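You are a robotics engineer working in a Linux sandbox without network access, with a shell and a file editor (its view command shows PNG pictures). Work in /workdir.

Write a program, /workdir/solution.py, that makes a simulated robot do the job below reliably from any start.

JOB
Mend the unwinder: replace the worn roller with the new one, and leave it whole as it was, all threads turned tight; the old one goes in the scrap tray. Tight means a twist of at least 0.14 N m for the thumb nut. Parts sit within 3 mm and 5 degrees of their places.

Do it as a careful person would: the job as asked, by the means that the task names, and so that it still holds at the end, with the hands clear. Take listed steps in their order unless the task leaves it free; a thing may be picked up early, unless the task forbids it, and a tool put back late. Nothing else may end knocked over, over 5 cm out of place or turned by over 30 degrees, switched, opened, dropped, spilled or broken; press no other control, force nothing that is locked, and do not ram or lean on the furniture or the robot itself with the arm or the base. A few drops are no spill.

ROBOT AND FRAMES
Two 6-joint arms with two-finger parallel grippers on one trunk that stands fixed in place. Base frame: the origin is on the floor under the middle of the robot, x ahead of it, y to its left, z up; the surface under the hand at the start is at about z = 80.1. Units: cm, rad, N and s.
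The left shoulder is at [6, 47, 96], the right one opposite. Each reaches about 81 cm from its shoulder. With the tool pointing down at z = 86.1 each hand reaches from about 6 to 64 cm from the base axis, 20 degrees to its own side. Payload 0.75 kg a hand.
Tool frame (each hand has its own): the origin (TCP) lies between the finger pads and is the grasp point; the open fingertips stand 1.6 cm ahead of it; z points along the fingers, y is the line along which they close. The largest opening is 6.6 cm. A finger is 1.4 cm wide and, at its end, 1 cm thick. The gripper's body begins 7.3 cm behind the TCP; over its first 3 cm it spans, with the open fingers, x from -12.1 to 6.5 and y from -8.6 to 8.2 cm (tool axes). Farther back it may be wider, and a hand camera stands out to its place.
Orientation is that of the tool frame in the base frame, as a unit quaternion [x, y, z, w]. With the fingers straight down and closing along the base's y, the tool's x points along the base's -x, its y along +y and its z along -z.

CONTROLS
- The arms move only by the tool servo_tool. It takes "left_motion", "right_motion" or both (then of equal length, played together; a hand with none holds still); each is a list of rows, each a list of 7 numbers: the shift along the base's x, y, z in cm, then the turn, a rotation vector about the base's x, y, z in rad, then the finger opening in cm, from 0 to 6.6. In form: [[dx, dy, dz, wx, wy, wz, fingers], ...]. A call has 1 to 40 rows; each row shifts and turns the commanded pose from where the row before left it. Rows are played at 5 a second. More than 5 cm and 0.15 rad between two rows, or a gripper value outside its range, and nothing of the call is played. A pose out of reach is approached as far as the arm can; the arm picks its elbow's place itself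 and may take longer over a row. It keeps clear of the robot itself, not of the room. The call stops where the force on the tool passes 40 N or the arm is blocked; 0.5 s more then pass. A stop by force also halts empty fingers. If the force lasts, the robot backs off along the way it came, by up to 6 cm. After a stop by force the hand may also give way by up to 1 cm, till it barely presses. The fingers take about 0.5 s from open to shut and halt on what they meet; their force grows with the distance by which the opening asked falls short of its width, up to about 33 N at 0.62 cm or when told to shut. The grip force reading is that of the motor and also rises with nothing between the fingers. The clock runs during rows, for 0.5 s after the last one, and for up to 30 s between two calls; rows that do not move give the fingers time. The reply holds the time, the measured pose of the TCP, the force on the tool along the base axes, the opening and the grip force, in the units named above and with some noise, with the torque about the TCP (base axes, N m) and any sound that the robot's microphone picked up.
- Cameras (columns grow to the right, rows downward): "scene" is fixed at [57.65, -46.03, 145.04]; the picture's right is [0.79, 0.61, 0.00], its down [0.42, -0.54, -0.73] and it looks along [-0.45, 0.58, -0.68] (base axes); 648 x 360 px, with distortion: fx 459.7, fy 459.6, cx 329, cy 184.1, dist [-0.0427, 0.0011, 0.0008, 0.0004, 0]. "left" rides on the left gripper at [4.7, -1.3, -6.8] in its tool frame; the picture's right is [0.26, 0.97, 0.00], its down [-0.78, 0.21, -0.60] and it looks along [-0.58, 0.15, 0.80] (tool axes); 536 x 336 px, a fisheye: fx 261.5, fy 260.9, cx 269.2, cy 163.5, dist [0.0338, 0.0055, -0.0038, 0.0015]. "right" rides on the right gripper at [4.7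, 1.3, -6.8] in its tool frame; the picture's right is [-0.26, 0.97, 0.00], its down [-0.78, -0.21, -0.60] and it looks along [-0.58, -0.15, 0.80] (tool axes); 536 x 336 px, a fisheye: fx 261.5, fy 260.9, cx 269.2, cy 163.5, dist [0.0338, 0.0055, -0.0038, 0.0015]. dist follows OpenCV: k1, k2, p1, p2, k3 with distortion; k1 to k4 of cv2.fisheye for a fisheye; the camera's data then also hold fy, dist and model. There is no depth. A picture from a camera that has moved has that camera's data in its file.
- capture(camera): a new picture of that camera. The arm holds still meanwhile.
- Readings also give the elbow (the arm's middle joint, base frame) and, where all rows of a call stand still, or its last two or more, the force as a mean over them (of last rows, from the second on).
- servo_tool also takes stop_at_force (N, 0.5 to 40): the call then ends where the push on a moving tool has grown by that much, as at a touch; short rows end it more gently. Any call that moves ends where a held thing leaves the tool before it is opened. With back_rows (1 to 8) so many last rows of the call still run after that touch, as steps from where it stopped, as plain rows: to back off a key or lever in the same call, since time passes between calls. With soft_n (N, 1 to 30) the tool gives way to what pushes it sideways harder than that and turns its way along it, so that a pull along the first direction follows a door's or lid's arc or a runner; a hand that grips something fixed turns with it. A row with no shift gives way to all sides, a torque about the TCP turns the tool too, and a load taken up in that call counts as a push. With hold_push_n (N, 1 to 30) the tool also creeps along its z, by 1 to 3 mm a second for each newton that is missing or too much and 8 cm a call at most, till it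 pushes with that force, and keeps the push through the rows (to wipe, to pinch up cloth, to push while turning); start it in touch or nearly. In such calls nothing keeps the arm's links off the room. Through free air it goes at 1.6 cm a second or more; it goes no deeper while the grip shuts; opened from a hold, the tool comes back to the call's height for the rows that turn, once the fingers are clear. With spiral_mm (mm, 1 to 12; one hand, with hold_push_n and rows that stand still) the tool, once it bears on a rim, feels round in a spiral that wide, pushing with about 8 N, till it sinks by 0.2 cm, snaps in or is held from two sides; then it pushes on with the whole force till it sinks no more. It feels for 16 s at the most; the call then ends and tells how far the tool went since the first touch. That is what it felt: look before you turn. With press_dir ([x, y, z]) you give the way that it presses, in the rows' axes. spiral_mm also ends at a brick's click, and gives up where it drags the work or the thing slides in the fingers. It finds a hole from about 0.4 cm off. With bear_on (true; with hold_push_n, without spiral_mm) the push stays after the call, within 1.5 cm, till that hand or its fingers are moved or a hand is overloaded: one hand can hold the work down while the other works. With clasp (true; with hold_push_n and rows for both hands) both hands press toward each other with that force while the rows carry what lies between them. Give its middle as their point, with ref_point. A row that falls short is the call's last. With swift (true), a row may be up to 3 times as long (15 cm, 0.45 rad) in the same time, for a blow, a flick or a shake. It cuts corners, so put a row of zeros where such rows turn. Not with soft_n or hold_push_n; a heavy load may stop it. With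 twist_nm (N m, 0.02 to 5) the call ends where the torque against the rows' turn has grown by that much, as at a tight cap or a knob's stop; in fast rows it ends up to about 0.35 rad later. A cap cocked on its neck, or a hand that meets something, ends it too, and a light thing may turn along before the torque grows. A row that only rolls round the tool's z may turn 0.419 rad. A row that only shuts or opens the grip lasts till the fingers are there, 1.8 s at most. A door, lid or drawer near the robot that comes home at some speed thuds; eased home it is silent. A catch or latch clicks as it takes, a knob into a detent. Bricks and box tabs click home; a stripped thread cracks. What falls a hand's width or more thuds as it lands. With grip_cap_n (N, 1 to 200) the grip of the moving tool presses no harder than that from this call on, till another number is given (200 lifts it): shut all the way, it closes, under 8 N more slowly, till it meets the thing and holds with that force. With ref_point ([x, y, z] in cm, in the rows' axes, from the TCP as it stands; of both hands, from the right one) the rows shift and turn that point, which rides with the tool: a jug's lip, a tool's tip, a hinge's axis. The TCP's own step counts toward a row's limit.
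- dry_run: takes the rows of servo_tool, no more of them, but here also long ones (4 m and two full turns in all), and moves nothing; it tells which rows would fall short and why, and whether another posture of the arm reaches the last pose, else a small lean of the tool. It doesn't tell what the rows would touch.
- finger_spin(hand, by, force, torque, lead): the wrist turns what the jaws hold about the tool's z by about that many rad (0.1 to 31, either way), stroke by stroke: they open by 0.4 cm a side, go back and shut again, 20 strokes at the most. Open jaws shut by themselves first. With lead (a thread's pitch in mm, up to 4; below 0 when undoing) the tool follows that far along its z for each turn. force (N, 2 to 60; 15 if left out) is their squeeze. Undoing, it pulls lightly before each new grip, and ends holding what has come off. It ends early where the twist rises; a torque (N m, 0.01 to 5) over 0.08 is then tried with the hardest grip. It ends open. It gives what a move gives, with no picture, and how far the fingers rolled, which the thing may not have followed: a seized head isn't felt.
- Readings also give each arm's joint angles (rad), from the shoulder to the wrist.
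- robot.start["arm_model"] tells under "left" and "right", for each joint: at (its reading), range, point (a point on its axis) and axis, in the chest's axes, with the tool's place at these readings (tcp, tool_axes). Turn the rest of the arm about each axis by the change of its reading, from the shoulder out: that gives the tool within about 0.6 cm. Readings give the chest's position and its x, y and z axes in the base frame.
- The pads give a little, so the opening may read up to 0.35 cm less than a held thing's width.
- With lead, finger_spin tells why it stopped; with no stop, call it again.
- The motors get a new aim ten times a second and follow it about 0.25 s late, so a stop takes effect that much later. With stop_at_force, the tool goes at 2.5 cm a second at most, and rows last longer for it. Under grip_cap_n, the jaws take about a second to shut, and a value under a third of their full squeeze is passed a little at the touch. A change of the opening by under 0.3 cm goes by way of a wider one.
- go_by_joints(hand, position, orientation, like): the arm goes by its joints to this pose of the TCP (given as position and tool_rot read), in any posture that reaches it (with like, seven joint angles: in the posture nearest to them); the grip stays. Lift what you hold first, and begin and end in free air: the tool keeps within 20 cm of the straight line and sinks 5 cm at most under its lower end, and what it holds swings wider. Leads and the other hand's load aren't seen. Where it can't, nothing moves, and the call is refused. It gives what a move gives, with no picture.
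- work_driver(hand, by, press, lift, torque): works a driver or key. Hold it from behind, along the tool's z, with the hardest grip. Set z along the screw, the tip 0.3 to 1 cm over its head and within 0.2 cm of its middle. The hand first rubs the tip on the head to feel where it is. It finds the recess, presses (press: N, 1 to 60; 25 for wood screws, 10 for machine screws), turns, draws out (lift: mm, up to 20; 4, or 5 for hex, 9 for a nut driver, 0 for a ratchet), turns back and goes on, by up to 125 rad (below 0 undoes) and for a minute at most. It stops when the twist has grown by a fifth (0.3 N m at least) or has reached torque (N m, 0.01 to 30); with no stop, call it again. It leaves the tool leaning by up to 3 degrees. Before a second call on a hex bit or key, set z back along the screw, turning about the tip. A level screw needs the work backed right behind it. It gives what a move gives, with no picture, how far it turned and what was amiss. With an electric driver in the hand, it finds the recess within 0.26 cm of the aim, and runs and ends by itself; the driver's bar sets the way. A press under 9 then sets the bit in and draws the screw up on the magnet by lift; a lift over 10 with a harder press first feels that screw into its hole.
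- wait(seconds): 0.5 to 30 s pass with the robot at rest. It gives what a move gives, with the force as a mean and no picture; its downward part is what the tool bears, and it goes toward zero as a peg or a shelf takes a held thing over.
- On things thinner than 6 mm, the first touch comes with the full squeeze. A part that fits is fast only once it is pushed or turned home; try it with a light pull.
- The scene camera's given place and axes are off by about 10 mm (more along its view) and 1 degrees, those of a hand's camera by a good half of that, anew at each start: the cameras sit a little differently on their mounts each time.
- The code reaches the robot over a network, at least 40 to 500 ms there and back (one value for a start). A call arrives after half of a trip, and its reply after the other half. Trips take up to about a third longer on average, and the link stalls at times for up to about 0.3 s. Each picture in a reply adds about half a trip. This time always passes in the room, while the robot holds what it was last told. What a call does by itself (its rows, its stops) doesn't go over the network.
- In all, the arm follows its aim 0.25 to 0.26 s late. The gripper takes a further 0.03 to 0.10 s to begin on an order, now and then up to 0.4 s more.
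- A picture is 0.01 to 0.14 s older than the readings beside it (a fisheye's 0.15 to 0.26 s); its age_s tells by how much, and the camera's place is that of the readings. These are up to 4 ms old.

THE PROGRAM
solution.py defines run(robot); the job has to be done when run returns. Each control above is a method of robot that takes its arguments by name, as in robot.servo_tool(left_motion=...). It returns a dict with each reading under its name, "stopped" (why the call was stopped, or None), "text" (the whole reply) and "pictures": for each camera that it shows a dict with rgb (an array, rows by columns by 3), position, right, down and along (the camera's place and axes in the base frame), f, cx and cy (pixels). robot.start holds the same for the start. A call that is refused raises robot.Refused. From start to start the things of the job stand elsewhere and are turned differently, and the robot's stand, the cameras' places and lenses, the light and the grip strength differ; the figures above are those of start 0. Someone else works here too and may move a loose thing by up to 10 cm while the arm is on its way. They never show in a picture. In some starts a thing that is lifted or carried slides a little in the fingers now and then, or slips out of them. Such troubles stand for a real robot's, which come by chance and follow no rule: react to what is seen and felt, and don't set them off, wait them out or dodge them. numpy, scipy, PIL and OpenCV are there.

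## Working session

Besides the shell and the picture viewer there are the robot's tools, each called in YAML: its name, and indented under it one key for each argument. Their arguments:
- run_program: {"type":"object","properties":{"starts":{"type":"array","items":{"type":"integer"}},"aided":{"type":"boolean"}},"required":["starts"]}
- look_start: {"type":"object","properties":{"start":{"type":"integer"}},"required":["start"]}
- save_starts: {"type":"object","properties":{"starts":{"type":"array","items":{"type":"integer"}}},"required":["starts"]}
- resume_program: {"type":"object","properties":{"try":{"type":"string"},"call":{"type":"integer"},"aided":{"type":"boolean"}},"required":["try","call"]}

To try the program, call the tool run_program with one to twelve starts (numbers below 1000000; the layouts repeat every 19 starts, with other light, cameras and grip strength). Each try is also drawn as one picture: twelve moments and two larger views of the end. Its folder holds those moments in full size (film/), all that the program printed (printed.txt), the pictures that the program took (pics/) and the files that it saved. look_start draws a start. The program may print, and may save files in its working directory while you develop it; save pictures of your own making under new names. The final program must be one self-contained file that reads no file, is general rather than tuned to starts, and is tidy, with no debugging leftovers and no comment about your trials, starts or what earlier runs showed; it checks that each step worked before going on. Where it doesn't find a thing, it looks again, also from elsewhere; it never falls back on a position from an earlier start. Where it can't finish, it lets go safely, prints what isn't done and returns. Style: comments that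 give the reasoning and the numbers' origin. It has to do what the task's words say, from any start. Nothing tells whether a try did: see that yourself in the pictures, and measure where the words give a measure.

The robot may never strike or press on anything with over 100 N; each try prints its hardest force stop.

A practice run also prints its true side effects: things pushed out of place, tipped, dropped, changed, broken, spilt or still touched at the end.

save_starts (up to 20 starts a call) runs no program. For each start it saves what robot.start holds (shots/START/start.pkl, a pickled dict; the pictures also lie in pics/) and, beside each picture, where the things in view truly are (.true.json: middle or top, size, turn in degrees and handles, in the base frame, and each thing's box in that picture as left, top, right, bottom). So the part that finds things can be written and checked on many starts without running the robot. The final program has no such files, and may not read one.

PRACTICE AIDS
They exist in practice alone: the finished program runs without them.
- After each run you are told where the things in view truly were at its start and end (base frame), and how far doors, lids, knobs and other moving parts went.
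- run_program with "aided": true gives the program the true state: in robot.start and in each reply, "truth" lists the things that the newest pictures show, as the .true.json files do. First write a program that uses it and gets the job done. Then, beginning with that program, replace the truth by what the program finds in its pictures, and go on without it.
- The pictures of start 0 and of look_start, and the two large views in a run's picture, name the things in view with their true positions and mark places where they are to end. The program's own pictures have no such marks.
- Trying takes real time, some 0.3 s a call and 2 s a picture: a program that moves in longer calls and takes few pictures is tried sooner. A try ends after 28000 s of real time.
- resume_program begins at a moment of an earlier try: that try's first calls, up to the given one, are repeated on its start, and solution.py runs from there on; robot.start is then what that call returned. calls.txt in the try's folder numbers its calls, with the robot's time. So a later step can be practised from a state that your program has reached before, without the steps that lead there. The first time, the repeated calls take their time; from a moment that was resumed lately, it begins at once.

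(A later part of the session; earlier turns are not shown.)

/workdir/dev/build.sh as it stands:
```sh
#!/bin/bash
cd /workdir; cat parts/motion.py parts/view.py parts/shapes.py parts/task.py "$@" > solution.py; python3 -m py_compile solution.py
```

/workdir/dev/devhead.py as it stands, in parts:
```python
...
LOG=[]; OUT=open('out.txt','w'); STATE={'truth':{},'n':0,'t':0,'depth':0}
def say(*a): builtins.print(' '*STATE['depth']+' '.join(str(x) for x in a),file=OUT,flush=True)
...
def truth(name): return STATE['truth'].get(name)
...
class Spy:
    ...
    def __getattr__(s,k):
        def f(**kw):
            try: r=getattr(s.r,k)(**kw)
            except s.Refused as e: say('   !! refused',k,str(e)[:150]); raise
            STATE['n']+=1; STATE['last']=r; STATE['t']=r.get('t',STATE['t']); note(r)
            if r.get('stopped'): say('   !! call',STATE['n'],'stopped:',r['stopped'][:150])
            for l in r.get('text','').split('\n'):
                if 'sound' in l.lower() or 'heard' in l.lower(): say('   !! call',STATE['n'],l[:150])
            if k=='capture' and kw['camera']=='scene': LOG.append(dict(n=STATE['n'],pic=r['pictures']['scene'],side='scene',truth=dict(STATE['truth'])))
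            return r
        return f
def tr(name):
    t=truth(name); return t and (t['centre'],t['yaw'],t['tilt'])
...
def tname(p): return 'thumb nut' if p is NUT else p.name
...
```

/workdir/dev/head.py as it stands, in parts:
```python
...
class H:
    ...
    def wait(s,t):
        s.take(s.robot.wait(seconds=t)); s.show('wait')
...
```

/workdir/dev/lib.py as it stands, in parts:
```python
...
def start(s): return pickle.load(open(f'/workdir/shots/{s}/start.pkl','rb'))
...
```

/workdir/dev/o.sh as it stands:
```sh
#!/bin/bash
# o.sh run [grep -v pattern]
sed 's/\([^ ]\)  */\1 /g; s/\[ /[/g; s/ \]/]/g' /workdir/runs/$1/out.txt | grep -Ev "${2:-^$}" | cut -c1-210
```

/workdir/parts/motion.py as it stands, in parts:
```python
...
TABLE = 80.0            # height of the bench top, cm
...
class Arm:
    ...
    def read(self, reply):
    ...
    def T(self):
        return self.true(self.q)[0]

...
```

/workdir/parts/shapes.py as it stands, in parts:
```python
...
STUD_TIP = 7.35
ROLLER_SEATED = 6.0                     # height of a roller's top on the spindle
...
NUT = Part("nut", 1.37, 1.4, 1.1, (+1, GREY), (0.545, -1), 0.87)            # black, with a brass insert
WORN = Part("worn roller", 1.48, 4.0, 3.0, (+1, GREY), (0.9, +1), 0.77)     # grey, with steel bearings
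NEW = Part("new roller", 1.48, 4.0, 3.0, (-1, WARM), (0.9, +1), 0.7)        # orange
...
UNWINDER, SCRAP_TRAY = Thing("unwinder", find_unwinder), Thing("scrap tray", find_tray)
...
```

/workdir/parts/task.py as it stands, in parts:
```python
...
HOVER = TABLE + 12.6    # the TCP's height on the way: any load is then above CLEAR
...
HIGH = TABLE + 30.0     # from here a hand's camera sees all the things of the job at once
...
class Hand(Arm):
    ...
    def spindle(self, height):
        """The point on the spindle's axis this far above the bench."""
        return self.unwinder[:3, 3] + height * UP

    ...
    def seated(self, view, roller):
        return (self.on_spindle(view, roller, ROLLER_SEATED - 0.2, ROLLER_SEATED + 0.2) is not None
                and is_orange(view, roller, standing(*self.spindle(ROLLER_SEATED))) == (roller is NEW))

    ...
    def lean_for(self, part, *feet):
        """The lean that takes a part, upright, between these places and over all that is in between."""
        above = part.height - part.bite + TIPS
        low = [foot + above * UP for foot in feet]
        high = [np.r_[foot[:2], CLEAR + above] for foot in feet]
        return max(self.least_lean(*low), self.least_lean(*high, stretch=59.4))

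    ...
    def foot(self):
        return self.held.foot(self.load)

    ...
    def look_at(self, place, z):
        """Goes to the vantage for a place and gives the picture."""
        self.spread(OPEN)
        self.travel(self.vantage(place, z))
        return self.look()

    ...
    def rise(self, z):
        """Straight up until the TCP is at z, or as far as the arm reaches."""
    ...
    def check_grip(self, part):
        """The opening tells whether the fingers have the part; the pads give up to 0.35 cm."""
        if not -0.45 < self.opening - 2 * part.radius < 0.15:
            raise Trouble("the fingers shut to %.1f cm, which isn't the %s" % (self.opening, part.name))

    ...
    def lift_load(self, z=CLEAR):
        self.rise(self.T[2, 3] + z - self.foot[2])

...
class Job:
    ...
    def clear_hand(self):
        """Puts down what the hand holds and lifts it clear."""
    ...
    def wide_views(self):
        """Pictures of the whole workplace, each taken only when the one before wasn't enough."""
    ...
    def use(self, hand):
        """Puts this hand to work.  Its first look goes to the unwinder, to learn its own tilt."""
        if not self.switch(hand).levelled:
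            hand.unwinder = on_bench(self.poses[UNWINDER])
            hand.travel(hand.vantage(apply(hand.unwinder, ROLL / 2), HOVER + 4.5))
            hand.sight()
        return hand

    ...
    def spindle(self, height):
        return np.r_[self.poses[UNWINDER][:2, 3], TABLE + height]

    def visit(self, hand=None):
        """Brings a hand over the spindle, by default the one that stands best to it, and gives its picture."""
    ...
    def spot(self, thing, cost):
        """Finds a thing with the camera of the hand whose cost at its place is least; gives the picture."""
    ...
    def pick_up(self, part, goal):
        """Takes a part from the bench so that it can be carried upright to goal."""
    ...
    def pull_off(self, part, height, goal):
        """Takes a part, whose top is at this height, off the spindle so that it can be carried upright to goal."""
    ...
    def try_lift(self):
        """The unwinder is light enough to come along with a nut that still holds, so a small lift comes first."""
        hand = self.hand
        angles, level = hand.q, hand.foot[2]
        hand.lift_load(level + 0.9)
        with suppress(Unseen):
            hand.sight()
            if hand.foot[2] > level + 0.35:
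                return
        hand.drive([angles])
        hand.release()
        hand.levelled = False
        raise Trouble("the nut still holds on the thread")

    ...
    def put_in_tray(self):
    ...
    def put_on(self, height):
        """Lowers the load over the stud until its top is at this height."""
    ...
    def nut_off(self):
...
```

run_program:
  starts: [64,65,75,76,77,78,79,80,81,82,83,86]
  aided: true

```text
start 64: the program ran to its end; ended at 692 s after 376 calls; force stops 0; side effects: none; picture: runs/021_start64/film.png
truly, at the start (base frame, cm): new roller middle [34.1, -16.2, 82.0], turned -134.0 degrees; thumb nut middle [34.2, -8.3, 86.8], turned -90.0 degrees; worn roller middle [34.2, -8.3, 84.0], turned -90.0 degrees; scrap tray top [43.0, -19.0, 80.4], turned -90.0 degrees; unwinder middle [36.0, -3.5, 83.7], turned -90.0 degrees; read button middle [53.2, -5.2, 81.4], slid to -0.0 (shut 0.0, open 0.4); scrap tray middle [43.0, -19.0, 81.2], turned -90.0 degrees; reagent reservoir middle [57.0, -18.5, 81.5], turned -94.0 degrees; well plate lid middle [57.0, 28.8, 81.7], turned -93.0 degrees; six-well plate middle [57.0, 28.8, 81.0], turned -93.0 degrees; wash bottle middle [68.5, -22.4, 90.5], turned 110.0 degrees; shaker power switch middle [72.4, -3.2, 86.1], turned to 0.0 degrees (shut 0.0, open 60.0); lab beaker middle [74.5, 6.5, 84.7], turned -90.0 degrees; twelve-well plate middle [71.8, 19.0, 81.0], turned -89.0 degrees; labeller power switch middle [57.8, 39.9, 83.9], turned to 60.0 degrees (shut 0.0, open 60.0)
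truly, at the end (base frame, cm): new roller middle [33.9, -8.5, 84.0], turned -127.0 degrees; thumb nut middle [33.9, -8.5, 86.8], turned 105.0 degrees; worn roller middle [43.4, -18.8, 82.4], turned -108.0 degrees; scrap tray top [43.2, -18.8, 80.4], turned -90.0 degrees; scrap tray middle [43.2, -18.8, 81.2], turned -90.0 degrees; unwinder middle [35.8, -3.8, 83.7], turned -91.0 degrees; well plate lid middle [57.0, 28.8, 81.7], turned -93.0 degrees; six-well plate middle [57.0, 28.8, 81.0], turned -93.0 degrees; reagent reservoir middle [57.0, -18.5, 81.5], turned -94.0 degrees
truly, parts that move: read button slides from 0 (shut) to 4 (open) mm: -0 at the start, -0 to -0 on the way, -0 at the end; shaker power switch turns from 0 (shut) to 60 (open) degrees: 0 at the start, 0 to 0 on the way, 0 at the end; labeller power switch turns from 0 (shut) to 60 (open) degrees: 60 at the start, 60 to 60 on the way, 60 at the end; shaker speed dial turns from 0 (shut) to 300 (open) degrees: 0 at the start, 0 to 0 on the way, 0 at the end; shaker platform turns from 0 (shut) to 360 (open) degrees: 0 at the start, 0 to 0 on the way, 0 at the end
Done: the new roller is on, the nut is tight and the worn roller is in the tray.

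start 65: the program ran to its end; ended at 587 s after 306 calls; force stops 0; side effects: none; picture: runs/021_start65/film.png
truly, at the start (base frame, cm): new roller middle [37.5, 5.3, 82.0], turned -18.0 degrees; thumb nut middle [39.2, 11.7, 86.8], turned -90.0 degrees; worn roller middle [39.2, 11.7, 84.0], turned -90.0 degrees; scrap tray top [48.0, 1.0, 80.4], turned -90.0 degrees; unwinder middle [41.0, 16.5, 83.7], turned -90.0 degrees; scrap tray middle [48.0, 1.0, 81.2], turned -90.0 degrees; read button middle [58.2, 14.8, 81.4], slid to -0.0 (shut 0.0, open 0.4); well plate lid middle [62.0, 48.8, 81.7], turned -93.0 degrees; six-well plate middle [62.0, 48.8, 81.0], turned -93.0 degrees; reagent reservoir middle [62.0, 1.5, 81.5], turned -94.0 degrees
truly, at the end (base frame, cm): new roller middle [38.1, 11.9, 84.0], turned -15.0 degrees; thumb nut middle [38.1, 11.9, 86.8], turned 46.0 degrees; worn roller middle [48.1, 0.8, 82.4], turned -92.0 degrees; scrap tray top [48.2, 0.8, 80.4], turned -90.0 degrees; unwinder middle [40.4, 16.5, 83.7], turned -95.0 degrees; read button middle [58.2, 14.8, 81.4], slid to -0.0 (shut 0.0, open 0.4)
truly, parts that move: read button slides from 0 (shut) to 4 (open) mm: -0 at the start, -0 to -0 on the way, -0 at the end; shaker power switch turns from 0 (shut) to 60 (open) degrees: 0 at the start, 0 to 0 on the way, 0 at the end; shaker speed dial turns from 0 (shut) to 300 (open) degrees: 0 at the start, 0 to 0 on the way, 0 at the end; labeller power switch turns from 0 (shut) to 60 (open) degrees: 60 at the start, 60 to 60 on the way, 60 at the end; shaker platform turns from 0 (shut) to 360 (open) degrees: 0 at the start, 0 to 0 on the way, 0 at the end
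Done: the new roller is on, the nut is tight and the worn roller is in the tray.

start 75: the program ran to its end; ended at 721 s after 393 calls; force stops 0; side effects: none; picture: runs/021_start75/film.png
truly, at the start (base frame, cm): new roller middle [43.3, -5.2, 82.0], turned -91.0 degrees; thumb nut middle [44.2, 6.7, 86.8], turned -90.0 degrees; worn roller middle [44.2, 6.7, 84.0], turned -90.0 degrees; scrap tray top [53.0, -4.0, 80.4], turned -90.0 degrees; unwinder middle [46.0, 11.5, 83.7], turned -90.0 degrees; read button middle [63.2, 9.8, 81.4], slid to -0.0 (shut 0.0, open 0.4); scrap tray middle [53.0, -4.0, 81.2], turned -90.0 degrees; well plate lid middle [67.0, 43.8, 81.7], turned -93.0 degrees; reagent reservoir middle [67.0, -3.5, 81.5], turned -94.0 degrees; six-well plate middle [67.0, 43.8, 81.0], turned -93.0 degrees
truly, at the end (base frame, cm): new roller middle [43.6, 7.0, 84.0], turned -88.0 degrees; thumb nut middle [43.6, 6.9, 86.8], turned 20.0 degrees; worn roller middle [52.9, -3.8, 82.4], turned -101.0 degrees; scrap tray top [53.4, -3.7, 80.4], turned -90.0 degrees; unwinder middle [45.6, 11.6, 83.7], turned -93.0 degrees
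truly, parts that move: read button slides from 0 (shut) to 4 (open) mm: -0 at the start, -0 to -0 on the way, -0 at the end; shaker power switch turns from 0 (shut) to 60 (open) degrees: 0 at the start, 0 to 0 on the way, 0 at the end; shaker speed dial turns from 0 (shut) to 300 (open) degrees: 0 at the start, 0 to 0 on the way, 0 at the end; labeller power switch turns from 0 (shut) to 60 (open) degrees: 60 at the start, 60 to 60 on the way, 60 at the end; shaker platform turns from 0 (shut) to 360 (open) degrees: 0 at the start, 0 to 0 on the way, 0 at the end; shaker eccentric turns from 0 (shut) to 360 (open) degrees: -0 at the start, -0 to -0 on the way, -0 at the end
the fingers shut to 2.9 cm, which isn't the nut; trying again
Done: the new roller is on, the nut is tight and the worn roller is in the tray.

start 76: the program ran to its end; ended at 680 s after 295 calls; force stops 0; side effects: none; picture: runs/021_start76/film.png
truly, at the start (base frame, cm): new roller middle [42.0, 6.6, 82.0], turned -75.0 degrees; thumb nut middle [29.2, -3.3, 86.8], turned -90.0 degrees; worn roller middle [29.2, -3.3, 84.0], turned -90.0 degrees; scrap tray top [27.3, -14.3, 80.4], turned 93.0 degrees; scrap tray middle [27.3, -14.3, 81.2], turned 93.0 degrees; reagent reservoir middle [52.0, -13.5, 81.5], turned -94.0 degrees; unwinder middle [31.0, 1.5, 83.7], turned -90.0 degrees; wash bottle middle [63.5, -17.4, 90.5], turned 110.0 degrees; read button middle [48.2, -0.2, 81.4], slid to -0.0 (shut 0.0, open 0.4); shaker speed dial middle [67.4, -9.6, 86.1], turned to 0.0 degrees (shut 0.0, open 300.0); shaker power switch middle [67.4, 1.8, 86.1], turned to 0.0 degrees (shut 0.0, open 60.0); plate shaker middle [73.5, -4.0, 82.6], turned -90.0 degrees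; shaker platform middle [76.0, -4.2, 86.2], turned to 0.0 degrees (shut 0.0, open 360.0); well plate lid middle [52.0, 33.8, 81.7], turned -93.0 degrees
truly, at the end (base frame, cm): new roller middle [29.1, -3.5, 84.0], turned -92.0 degrees; thumb nut middle [29.1, -3.4, 86.8], turned 78.0 degrees; worn roller middle [27.5, -14.2, 82.4], turned -96.0 degrees; scrap tray top [27.4, -14.2, 80.4], turned 93.0 degrees; scrap tray middle [27.4, -14.2, 81.2], turned 93.0 degrees; well plate lid middle [52.0, 33.8, 81.7], turned -93.0 degrees; six-well plate middle [52.0, 33.8, 81.0], turned -93.0 degrees; unwinder middle [30.9, 1.4, 83.7], turned -90.0 degrees; reagent reservoir middle [52.0, -13.5, 81.5], turned -94.0 degrees
truly, parts that move: read button slides from 0 (shut) to 4 (open) mm: -0 at the start, -0 to -0 on the way, -0 at the end; shaker speed dial turns from 0 (shut) to 300 (open) degrees: 0 at the start, 0 to 0 on the way, 0 at the end; shaker power switch turns from 0 (shut) to 60 (open) degrees: 0 at the start, 0 to 0 on the way, 0 at the end; shaker platform turns from 0 (shut) to 360 (open) degrees: 0 at the start, 0 to 0 on the way, 0 at the end; labeller power switch turns from 0 (shut) to 60 (open) degrees: 60 at the start, 60 to 60 on the way, 60 at the end; shaker eccentric turns from 0 (shut) to 360 (open) degrees: -0 at the start, -0 to -0 on the way, -0 at the end
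Done: the new roller is on, the nut is tight and the worn roller is in the tray.

start 77: the program ran to its end; ended at 656 s after 342 calls; force stops 0; side effects: none; picture: runs/021_start77/film.png
truly, at the start (base frame, cm): new roller middle [34.3, -10.1, 82.0], turned -140.0 degrees; thumb nut middle [39.2, -3.3, 86.8], turned -90.0 degrees; worn roller middle [39.2, -3.3, 84.0], turned -90.0 degrees; scrap tray top [45.8, -13.1, 80.4], turned -173.0 degrees; scrap tray middle [45.8, -13.1, 81.2], turned -173.0 degrees; unwinder middle [41.0, 1.5, 83.7], turned -90.0 degrees; reagent reservoir middle [62.0, -13.5, 81.5], turned -94.0 degrees; read button middle [58.2, -0.2, 81.4], slid to -0.0 (shut 0.0, open 0.4); wash bottle middle [73.5, -17.4, 90.5], turned 110.0 degrees
truly, at the end (base frame, cm): new roller middle [39.1, -3.4, 84.0], turned -142.0 degrees; thumb nut middle [39.1, -3.4, 86.8], turned 94.0 degrees; worn roller middle [46.1, -13.0, 82.4], turned -102.0 degrees; scrap tray top [45.8, -13.1, 80.4], turned -173.0 degrees; scrap tray middle [45.8, -13.1, 81.2], turned -173.0 degrees; unwinder middle [40.9, 1.4, 83.7], turned -91.0 degrees
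truly, parts that move: read button slides from 0 (shut) to 4 (open) mm: -0 at the start, -0 to -0 on the way, -0 at the end; shaker power switch turns from 0 (shut) to 60 (open) degrees: 0 at the start, 0 to 0 on the way, 0 at the end; shaker speed dial turns from 0 (shut) to 300 (open) degrees: 0 at the start, 0 to 0 on the way, 0 at the end; labeller power switch turns from 0 (shut) to 60 (open) degrees: 60 at the start, 60 to 60 on the way, 60 at the end; shaker platform turns from 0 (shut) to 360 (open) degrees: 0 at the start, 0 to 0 on the way, 0 at the end
the nut isn't where it was; trying again
Done: the new roller is on, the nut is tight and the worn roller is in the tray.

start 78: the program ran to its end; ended at 655 s after 311 calls; force stops 0; side effects: none; picture: runs/021_start78/film.png
truly, at the start (base frame, cm): new roller middle [38.3, -13.7, 82.0], turned 30.0 degrees; thumb nut middle [44.2, -3.3, 86.8], turned -90.0 degrees; worn roller middle [44.2, -3.3, 84.0], turned -90.0 degrees; scrap tray top [46.7, -16.8, 80.4], turned 78.0 degrees; scrap tray middle [46.7, -16.8, 81.2], turned 78.0 degrees; unwinder middle [46.0, 1.5, 83.7], turned -90.0 degrees; reagent reservoir middle [67.0, -13.5, 81.5], turned -94.0 degrees; read button middle [63.2, -0.2, 81.4], slid to -0.0 (shut 0.0, open 0.4)
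truly, at the end (base frame, cm): new roller middle [43.6, -3.8, 84.0], turned 34.0 degrees; thumb nut middle [43.5, -3.8, 86.8], turned 62.0 degrees; worn roller middle [46.4, -17.3, 82.4], turned -105.0 degrees; scrap tray top [46.9, -16.7, 80.4], turned 78.0 degrees; scrap tray middle [46.9, -16.7, 81.2], turned 78.0 degrees; unwinder middle [45.6, 0.9, 83.7], turned -93.0 degrees
truly, parts that move: read button slides from 0 (shut) to 4 (open) mm: -0 at the start, -0 to -0 on the way, -0 at the end; shaker power switch turns from 0 (shut) to 60 (open) degrees: 0 at the start, 0 to 0 on the way, 0 at the end; shaker speed dial turns from 0 (shut) to 300 (open) degrees: 0 at the start, 0 to 0 on the way, 0 at the end; labeller power switch turns from 0 (shut) to 60 (open) degrees: 60 at the start, 60 to 60 on the way, 60 at the end
Done: the new roller is on, the nut is tight and the worn roller is in the tray.

start 79: the program ran to its end; ended at 697 s after 343 calls; force stops 0; side effects: none; picture: runs/021_start79/film.png
truly, at the start (base frame, cm): new roller middle [38.8, -15.9, 82.0], turned 131.0 degrees; thumb nut middle [39.2, -3.3, 86.8], turned -90.0 degrees; worn roller middle [39.2, -3.3, 84.0], turned -90.0 degrees; scrap tray top [48.0, -14.0, 80.4], turned -90.0 degrees; unwinder middle [41.0, 1.5, 83.7], turned -90.0 degrees; scrap tray middle [48.0, -14.0, 81.2], turned -90.0 degrees; read button middle [58.2, -0.2, 81.4], slid to -0.0 (shut 0.0, open 0.4)
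truly, at the end (base frame, cm): new roller middle [38.7, -3.5, 84.0], turned 138.0 degrees; thumb nut middle [38.7, -3.5, 86.8], turned -91.0 degrees; worn roller middle [48.3, -13.9, 82.4], turned -104.0 degrees; scrap tray top [48.1, -13.9, 80.4], turned -90.0 degrees; scrap tray middle [48.1, -13.9, 81.2], turned -90.0 degrees; unwinder middle [40.7, 1.2, 83.7], turned -92.0 degrees; well plate lid middle [62.0, 33.8, 81.7], turned -93.0 degrees; six-well plate middle [62.0, 33.8, 81.0], turned -93.0 degrees
truly, parts that move: read button slides from 0 (shut) to 4 (open) mm: -0 at the start, -0 to -0 on the way, -0 at the end; shaker power switch turns from 0 (shut) to 60 (open) degrees: 0 at the start, 0 to 0 on the way, 0 at the end; shaker speed dial turns from 0 (shut) to 300 (open) degrees: 0 at the start, 0 to 0 on the way, 0 at the end; labeller power switch turns from 0 (shut) to 60 (open) degrees: 60 at the start, 60 to 60 on the way, 60 at the end; shaker platform turns from 0 (shut) to 360 (open) degrees: 0 at the start, 0 to 0 on the way, 0 at the end
Done: the new roller is on, the nut is tight and the worn roller is in the tray.

start 80: the program ran to its end; ended at 677 s after 333 calls; force stops 0; side effects: none; picture: runs/021_start80/film.png
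truly, at the start (base frame, cm): new roller middle [34.2, -0.2, 82.0], turned -178.0 degrees; thumb nut middle [39.2, 6.7, 86.8], turned -90.0 degrees; worn roller middle [39.2, 6.7, 84.0], turned -90.0 degrees; scrap tray top [43.8, -7.4, 80.4], turned -86.0 degrees; unwinder middle [41.0, 11.5, 83.7], turned -90.0 degrees; scrap tray middle [43.8, -7.4, 81.2], turned -86.0 degrees; read button middle [58.2, 9.8, 81.4], slid to -0.0 (shut 0.0, open 0.4); reagent reservoir middle [62.0, -3.5, 81.5], turned -94.0 degrees
truly, at the end (base frame, cm): new roller middle [39.1, 6.6, 84.0], turned -164.0 degrees; thumb nut middle [39.2, 6.7, 86.8], turned 110.0 degrees; worn roller middle [43.5, -7.7, 82.4], turned -101.0 degrees; scrap tray top [44.0, -7.2, 80.4], turned -86.0 degrees; unwinder middle [41.0, 11.5, 83.7], turned -90.0 degrees; scrap tray middle [44.0, -7.2, 81.2], turned -86.0 degrees
truly, parts that move: read button slides from 0 (shut) to 4 (open) mm: -0 at the start, -0 to -0 on the way, -0 at the end; shaker power switch turns from 0 (shut) to 60 (open) degrees: 0 at the start, 0 to 0 on the way, 0 at the end; shaker speed dial turns from 0 (shut) to 300 (open) degrees: 0 at the start, 0 to 0 on the way, 0 at the end; labeller power switch turns from 0 (shut) to 60 (open) degrees: 60 at the start, 60 to 60 on the way, 60 at the end; shaker platform turns from 0 (shut) to 360 (open) degrees: 0 at the start, 0 to 0 on the way, 0 at the end
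Done: the new roller is on, the nut is tight and the worn roller is in the tray.

start 81: the program ran to its end; ended at 640 s after 369 calls; force stops 0; side effects: none; picture: runs/021_start81/film.png
truly, at the start (base frame, cm): new roller middle [38.1, -3.2, 82.0], turned -170.0 degrees; thumb nut middle [39.2, 6.7, 86.8], turned -90.0 degrees; worn roller middle [39.2, 6.7, 84.0], turned -90.0 degrees; scrap tray top [48.0, -4.0, 80.4], turned -90.0 degrees; unwinder middle [41.0, 11.5, 83.7], turned -90.0 degrees; scrap tray middle [48.0, -4.0, 81.2], turned -90.0 degrees; read button middle [58.2, 9.8, 81.4], slid to -0.0 (shut 0.0, open 0.4); reagent reservoir middle [62.0, -3.5, 81.5], turned -94.0 degrees
truly, at the end (base frame, cm): new roller middle [38.7, 6.9, 84.0], turned -166.0 degrees; thumb nut middle [38.7, 6.9, 86.8], turned 24.0 degrees; worn roller middle [48.0, -4.0, 82.4], turned -103.0 degrees; scrap tray top [48.3, -3.7, 80.4], turned -90.0 degrees; unwinder middle [40.7, 11.6, 83.7], turned -92.0 degrees; scrap tray middle [48.3, -3.7, 81.2], turned -90.0 degrees; well plate lid middle [62.0, 43.8, 81.7], turned -93.0 degrees
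truly, parts that move: read button slides from 0 (shut) to 4 (open) mm: -0 at the start, -0 to -0 on the way, -0 at the end; shaker power switch turns from 0 (shut) to 60 (open) degrees: 0 at the start, 0 to 0 on the way, 0 at the end; shaker speed dial turns from 0 (shut) to 300 (open) degrees: 0 at the start, 0 to 0 on the way, 0 at the end; labeller power switch turns from 0 (shut) to 60 (open) degrees: 60 at the start, 60 to 60 on the way, 60 at the end; shaker platform turns from 0 (shut) to 360 (open) degrees: 0 at the start, 0 to 0 on the way, 0 at the end
Done: the new roller is on, the nut is tight and the worn roller is in the tray.

start 82: the program ran to its end; ended at 652 s after 342 calls; force stops 0; side effects: none; picture: runs/021_start82/film.png
truly, at the start (base frame, cm): new roller middle [31.8, -12.7, 82.0], turned -130.0 degrees; thumb nut middle [34.2, 1.7, 86.8], turned -90.0 degrees; worn roller middle [34.2, 1.7, 84.0], turned -90.0 degrees; scrap tray top [43.0, -9.0, 80.4], turned -90.0 degrees; unwinder middle [36.0, 6.5, 83.7], turned -90.0 degrees; scrap tray middle [43.0, -9.0, 81.2], turned -90.0 degrees; read button middle [53.2, 4.8, 81.4], slid to -0.0 (shut 0.0, open 0.4); reagent reservoir middle [57.0, -8.5, 81.5], turned -94.0 degrees
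truly, at the end (base frame, cm): new roller middle [33.7, 1.8, 84.0], turned -124.0 degrees; thumb nut middle [33.8, 1.9, 86.8], turned 55.0 degrees; worn roller middle [43.0, -9.5, 82.4], turned -105.0 degrees; scrap tray top [43.2, -8.8, 80.4], turned -90.0 degrees; unwinder middle [35.7, 6.6, 83.7], turned -92.0 degrees; scrap tray middle [43.2, -8.8, 81.2], turned -90.0 degrees; well plate lid middle [57.0, 38.8, 81.7], turned -93.0 degrees; six-well plate middle [57.0, 38.8, 81.0], turned -93.0 degrees; labeller power switch middle [57.8, 49.9, 83.9], turned to 60.0 degrees (shut 0.0, open 60.0)
truly, parts that move: read button slides from 0 (shut) to 4 (open) mm: -0 at the start, -0 to -0 on the way, -0 at the end; labeller power switch turns from 0 (shut) to 60 (open) degrees: 60 at the start, 60 to 60 on the way, 60 at the end; shaker power switch turns from 0 (shut) to 60 (open) degrees: 0 at the start, 0 to 0 on the way, 0 at the end; shaker speed dial turns from 0 (shut) to 300 (open) degrees: 0 at the start, 0 to 0 on the way, 0 at the end; shaker platform turns from 0 (shut) to 360 (open) degrees: 0 at the start, 0 to 0 on the way, 0 at the end
Done: the new roller is on, the nut is tight and the worn roller is in the tray.

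start 83: the program ran to its end; ended at 667 s after 353 calls; force stops 0; side effects: none; picture: runs/021_start83/film.png
truly, at the start (base frame, cm): new roller middle [34.1, -16.2, 82.0], turned -134.0 degrees; thumb nut middle [34.2, -8.3, 86.8], turned -90.0 degrees; worn roller middle [34.2, -8.3, 84.0], turned -90.0 degrees; scrap tray top [43.0, -19.0, 80.4], turned -90.0 degrees; unwinder middle [36.0, -3.5, 83.7], turned -90.0 degrees; read button middle [53.2, -5.2, 81.4], slid to -0.0 (shut 0.0, open 0.4); scrap tray middle [43.0, -19.0, 81.2], turned -90.0 degrees; reagent reservoir middle [57.0, -18.5, 81.5], turned -94.0 degrees
truly, at the end (base frame, cm): new roller middle [34.0, -8.4, 84.0], turned -127.0 degrees; thumb nut middle [34.0, -8.4, 86.8], turned 44.0 degrees; worn roller middle [43.3, -19.0, 82.4], turned -107.0 degrees; scrap tray top [43.1, -18.9, 80.4], turned -90.0 degrees; scrap tray middle [43.1, -18.9, 81.2], turned -90.0 degrees; unwinder middle [35.9, -3.6, 83.7], turned -91.0 degrees; well plate lid middle [57.0, 28.8, 81.7], turned -93.0 degrees; labeller power switch middle [57.8, 39.9, 83.9], turned to 60.0 degrees (shut 0.0, open 60.0); six-well plate middle [57.0, 28.8, 81.0], turned -93.0 degrees; reagent reservoir middle [57.0, -18.5, 81.5], turned -94.0 degrees
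truly, parts that move: read button slides from 0 (shut) to 4 (open) mm: -0 at the start, -0 to -0 on the way, -0 at the end; labeller power switch turns from 0 (shut) to 60 (open) degrees: 60 at the start, 60 to 60 on the way, 60 at the end; shaker power switch turns from 0 (shut) to 60 (open) degrees: 0 at the start, 0 to 0 on the way, 0 at the end; shaker speed dial turns from 0 (shut) to 300 (open) degrees: 0 at the start, 0 to 0 on the way, 0 at the end; shaker platform turns from 0 (shut) to 360 (open) degrees: 0 at the start, 0 to 0 on the way, 0 at the end
the nut isn't where it was; trying again
Done: the new roller is on, the nut is tight and the worn roller is in the tray.

start 86: the program ran to its end; ended at 724 s after 371 calls; force stops 0; side effects: none; picture: runs/021_start86/film.png
truly, at the start (base frame, cm): new roller middle [31.0, -8.9, 82.0], turned -125.0 degrees; thumb nut middle [34.2, 1.7, 86.8], turned -90.0 degrees; worn roller middle [34.2, 1.7, 84.0], turned -90.0 degrees; scrap tray top [40.9, -8.1, 80.4], turned -19.0 degrees; unwinder middle [36.0, 6.5, 83.7], turned -90.0 degrees; read button middle [53.2, 4.8, 81.4], slid to -0.0 (shut 0.0, open 0.4); scrap tray middle [40.9, -8.1, 81.2], turned -19.0 degrees; reagent reservoir middle [57.0, -8.5, 81.5], turned -94.0 degrees; well plate lid middle [57.0, 38.8, 81.7], turned -93.0 degrees; six-well plate middle [57.0, 38.8, 81.0], turned -93.0 degrees; shaker power switch middle [72.4, 6.8, 86.1], turned to 0.0 degrees (shut 0.0, open 60.0); wash bottle middle [68.5, -12.4, 90.5], turned 110.0 degrees
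truly, at the end (base frame, cm): new roller middle [33.9, 1.8, 84.0], turned -124.0 degrees; thumb nut middle [33.8, 1.8, 86.8], turned 45.0 degrees; worn roller middle [40.7, -7.9, 82.4], turned -102.0 degrees; scrap tray top [41.1, -7.9, 80.4], turned -19.0 degrees; unwinder middle [35.8, 6.6, 83.7], turned -91.0 degrees; scrap tray middle [41.1, -7.9, 81.2], turned -19.0 degrees; well plate lid middle [57.0, 38.8, 81.7], turned -93.0 degrees; six-well plate middle [57.0, 38.8, 81.0], turned -93.0 degrees; labeller power switch middle [57.8, 49.9, 83.9], turned to 60.0 degrees (shut 0.0, open 60.0)
truly, parts that move: read button slides from 0 (shut) to 4 (open) mm: -0 at the start, -0 to -0 on the way, -0 at the end; shaker power switch turns from 0 (shut) to 60 (open) degrees: 0 at the start, 0 to 0 on the way, 0 at the end; labeller power switch turns from 0 (shut) to 60 (open) degrees: 60 at the start, 60 to 60 on the way, 60 at the end; shaker speed dial turns from 0 (shut) to 300 (open) degrees: 0 at the start, 0 to 0 on the way, 0 at the end; shaker platform turns from 0 (shut) to 360 (open) degrees: 0 at the start, 0 to 0 on the way, 0 at the end
Done: the new roller is on, the nut is tight and the worn roller is in the tray.
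```

```bash
cd /workdir; cat > dev/g.sh <<'E'
#!/bin/bash
# grasp summary
for d in "$@"; do echo -n "${d##*start}"; grep -E 'look [0-9]+ grasp|grip |\*\* moved|PRINT|!!' $d/out.txt | grep -v Done | sed 's/  */ /g; s/\[ /[/g' | awk '/^ *grip/{printf " |%s:", substr($2,1,3); last=""; next} /moved|PRINT|!!/{printf "\n    %s\n", substr($0,1,130); next} {gsub(/[][(),]/," "); z=$6; if(last==""||(z-last>0.2)||(last-z>0.2)||$10<0.6) printf " (z%s l%s m%s)", $6,$8,$10; last=z}'; echo; done
E
chmod +x dev/g.sh; dev/g.sh runs/021_*; dev/o.sh 021_start75 | grep -B8 -A3 "isn't the nut"; dev/o.sh 021_start77 | grep -B4 -A3 "isn't where"
```

```text
64 |nut: (z0.67 l0.241 m0.94) |wor: (z-1.62 l0.021 m0.76) |new: (z-1.49 l0.003 m0.98) |nut: (z0.45 l0.27 m1.0)
     !! call 346 stopped: stopped in row 4 (right hand): the torque grew by the amount asked; the commanded pose is now the measured o

65 |nut: (z0.49 l-0.002 m0.86) |wor: (z-1.48 l0.264 m0.84) |new: (z-1.49 l-0.004 m1.0) |nut: (z0.37 l0.008 m1.0)
     !! call 277 stopped: stopped in row 5 (left hand): the torque grew by the amount asked; the commanded pose is now the measured on

75 |nut: (z0.72 l-0.016 m0.9) |wor: (z-1.21 l0.443 m0.85) |new: (z-1.48 l0.373 m0.95) |nut: (z0.38 l-0.0 m0.98)
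    PRINT the fingers shut to 2.9 cm, which isn't the nut; trying again

76 |nut: (z0.9 l-0.079 m0.79) |wor: (z-1.46 l-0.002 m0.44) |new: (z-1.5 l-0.016 m1.0) (z-1.2 l-0.013 m0.87) |nut: (z0.42 l0.006 m0.86)
     !! call 270 stopped: stopped in row 8 (right hand): the torque grew by the amount asked; the commanded pose is now the measured o

77 |nut: (z0.55 l0.158 m0.9) |wor: (z-1.58 l0.009 m0.63) |new: (z-1.5 l0.007 m1.0) (z-1.17 l0.014 m0.88)
     ** moved thumb nut [37.2, 14.8, 80.7] -> [44.7, 13.6, 80.7] tilt 0 call 228

    PRINT the nut isn't where it was; trying again
 |nut: (z0.5 l0.159 m1.0)
     !! call 318 stopped: stopped in row 5 (right hand): the torque grew by the amount asked; the commanded pose is now the measured o

78 |nut: (z0.61 l0.319 m0.94) |wor: (z-1.36 l0.053 m0.7) |new: (z-1.49 l0.046 m1.0) |nut: (z0.58 l0.324 m1.0)
     !! call 283 stopped: stopped in row 3 (right hand): the torque grew by the amount asked; the commanded pose is now the measured o

79 |nut: (z0.69 l0.158 m0.94) (z1.08 l0.159 m1.0) |wor: (z-1.46 l0.005 m0.38) (z-1.08 l0.012 m0.85) |new: (z-1.53 l0.001 m0.92) |nut: (z0.43 l0.136 m1.0)
80 |nut: (z0.56 l-0.021 m0.94) |wor: (z-1.57 l0.301 m0.85) (z-1.61 l0.294 m0.47) |new: (z-1.45 l-0.01 m0.85) |nut: (z0.43 l-0.005 m1.0)
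81 |nut: (z0.5 l-0.022 m0.9) |wor: (z-1.47 l0.309 m0.88) |new: (z-1.54 l0.105 m0.98) |nut: (z0.42 l0.003 m1.0)
82 |nut: (z0.8 l-0.028 m0.94) |wor: (z-1.44 l0.007 m0.44) |new: (z-1.51 l0.002 m0.85) |nut: (z0.33 l0.002 m1.0)
     !! call 319 stopped: stopped in row 5 (left hand): the torque grew by the amount asked; the commanded pose is now the measured on

83 |nut: (z0.54 l0.248 m0.86) |wor: (z-1.32 l-0.001 m0.46) |new: (z-1.32 l-0.004 m0.91)
     ** moved thumb nut [33.7, 9.1, 80.7] -> [29.5, 15.5, 80.7] tilt 0 call 223

    PRINT the nut isn't where it was; trying again
 |nut: (z0.57 l0.242 m0.98)
     !! call 310 stopped: stopped in row 5 (right hand): the torque grew by the amount asked; the commanded pose is now the measured o

86 |nut: (z0.64 l-0.012 m0.88) |wor: (z-1.48 l0.009 m0.52) |new: (z-1.29 l0.001 m0.93) |nut: (z0.37 l0.001 m1.0)
  sight 54 n 258 l (0.93, 121) [44.21 6.92] tilt [-1.9 -1.4] lift 0.02 tcp [0.11 0.01 8.07] st 57.3 
   on_spindle nut 7.97 (0.86, 66) ([44.0, 6.7, 87.3], 56.0, 0)
  sight 55 n 267 l (0.93, 120) [44.08 6.99] tilt [-1.9 -1.4] lift 0.03 tcp [0.15 -0.14 8.18] st 57.2 
   on_spindle nut 7.87 (0.89, 66) ([43.9, 6.8, 87.2], 28.0, 0)
  sight 56 n 278 l (0.93, 123) [44.02 7.02] tilt [-1.9 -1.5] lift 0.05 tcp [0.01 0.04 8.14] st 57.0 
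   on_spindle nut 7.76 (0.86, 66) ([43.9, 6.8, 87.1], 2.0, 0)
  sight 57 n 289 l (0.93, 121) [44.04 7.01] tilt [-1.9 -1.4] lift 0.04 tcp [0.01 -0.03 8.24] st 57.0 
   on_spindle nut 7.66 (0.92, 66) ([43.9, 6.8, 86.9], -26.0, 0)
PRINT the fingers shut to 2.9 cm, which isn't the nut; trying again
> nut_on n 294 t 556.8
 > visit left n 294 t 556.8
  sight 58 n 297 l (0.94, 132) [44.01 7.03] tilt [-1.8 -1.4] lift 0.04 tcp [-0.71 -0.26 12.82] st 57.8 
 > pick_up nut [39.43 -4.47 87.35] n 222 t 397.8
  > spot nut n 222 t 397.8
   spotted 44 l [37.15 15.1 81.37] ([37.2, 14.8, 80.7], 116.0, 0)
     ** moved thumb nut [37.2, 14.8, 80.7] -> [44.7, 13.6, 80.7] tilt 0 call 228
PRINT the nut isn't where it was; trying again
> nut_on n 231 t 423.1
 > visit left n 231 t 423.1
  sight 46 n 234 l (0.95, 122) [39.13 -3.03] tilt [1.8 -0.5] lift -0.1 tcp [-1.9 1.18 12.48] st 57.4 
```

```bash
cd /workdir; python3 - <<'E'
def sub(path, pairs):
    s=open(path).read()
    for a,b in pairs:
        assert s.count(a)==1,(s.count(a),a)
        s=s.replace(a,b)
    open(path,'w').write(s)
sub('parts/task.py',[
('2 * part.radius < 0.15:','2 * part.radius < 0.3:'),
('''        angles, level = hand.q, hand.foot[2]
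        hand.lift_load(level + 0.9)
''','''        angles, level = hand.q, hand.T[2, 3]
        hand.rise(level + 0.9)
'''),
('if hand.foot[2] > level + 0.35:','if hand.T[2, 3] > level + 0.4:'),
])
sub('dev/devhead.py',[
("""            try: r=getattr(s.r,k)(**kw)
""","""            if k=='servo_tool' and STATE.get('drop'): maybe_drop(kw)
            try: r=getattr(s.r,k)(**kw)
"""),
("def tr(name):","""def maybe_drop(kw):
    job=STATE['job']; h=job.hand; d=STATE['drop'][0]
    if not h or not h.held or h.held.name!=d[0]: return
    rows=kw.get(h.side+'_motion')
    if not rows or len(rows)<9: return
    if d[1]>0: d[1]-=1; return
    i=int(1+d[2]*(len(rows)-6))
    for r in rows[i:i+3]: r[6]=3.6
    say('   !! DROP',d,'row',i,'of',len(rows)); STATE['drop'].pop(0)
def tr(name):"""),
])
E
cat > dev/exp.py <<'E'

def main(robot):
    job=Job(robot); rng=np.random.default_rng(int(abs(robot.start['left_position'][0]*1e4+robot.start['right_position'][1]*100)))
    def survey(part):
        STATE['drop']=None
        job.clear_hand(); robot.wait(seconds=3)
        next(job.wide_views())
        t=truth(tname(part)); c=np.array(t['centre']); h=job.hand
        say('RESULT',part.name,'rel',c-job.spindle(0),'tilt',t['tilt'],'yaw',t['yaw'],'scene',len(LOG)-1)
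        for h in job.hands:
            try:
                if h.lean_for(part,np.r_[c[:2],TABLE])<0.6 and c[2]>79:
                    job.use(h); h.look_at(c,HIGH-4); h.look_at(c,HOVER+2); say('SURVEY',part.name,len(LOG)-2,len(LOG)-1,tr(tname(part)))
            except Trouble as e: say('survey',e)
    def trial(part,f,first=0):
        STATE['drop']=[[part.name,first+int(rng.integers(0,2)),rng.random()]]
        try: f()
        except Trouble as e: say('PRINT',e)
        survey(part)
    trial(NUT,job.nut_off,1)
    if truth('thumb nut')['centre'][2]>86: job.nut_off()
    def worn():
        job.spot(SCRAP_TRAY,lambda hand,tray: hand.lean_for(WORN, job.spindle(2), np.r_[tray[:2], TABLE])); job.pull_off(WORN,ROLLER_SEATED,job.poses[SCRAP_TRAY][:3,3]); job.put_in_tray()
    trial(WORN,worn)
    if truth('worn roller')['centre'][2]>83.8 and job.hand.seated(job.visit(),WORN): worn()
    def new(): job.pick_up(NEW, job.spindle(STUD_TIP)); job.put_on(ROLLER_SEATED)
    trial(NEW,new)
E
dev/build.sh dev/devhead.py dev/exp.py; for d in runs/020_* runs/021_*; do grep END $d/out.txt | sed "s/.*'scrap tray': (\(\[[^]]*\]\).*/\1/" | tr '\n' ' '; done
```

```text
[48.1, -13.9, 81.2] [44.0, -7.2, 81.2] [48.3, -3.7, 81.2] [43.0, -19.0, 81.2] [48.0, 1.0, 81.2] [38.3, -8.6, 81.2] [33.8, -9.4, 81.2] [45.2, -5.8, 81.2] [38.1, -8.9, 81.2] [53.2, -13.9, 81.2] [48.1, -8.9, 81.2] [53.5, -3.6, 81.2] [43.2, -18.8, 81.2] [48.2, 0.8, 81.2] [53.4, -3.7, 81.2] [27.4, -14.2, 81.2] [45.8, -13.1, 81.2] [46.9, -16.7, 81.2] [48.1, -13.9, 81.2] [44.0, -7.2, 81.2] [48.3, -3.7, 81.2] [43.2, -8.8, 81.2] [43.1, -18.9, 81.2] [41.1, -7.9, 81.2] 
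```

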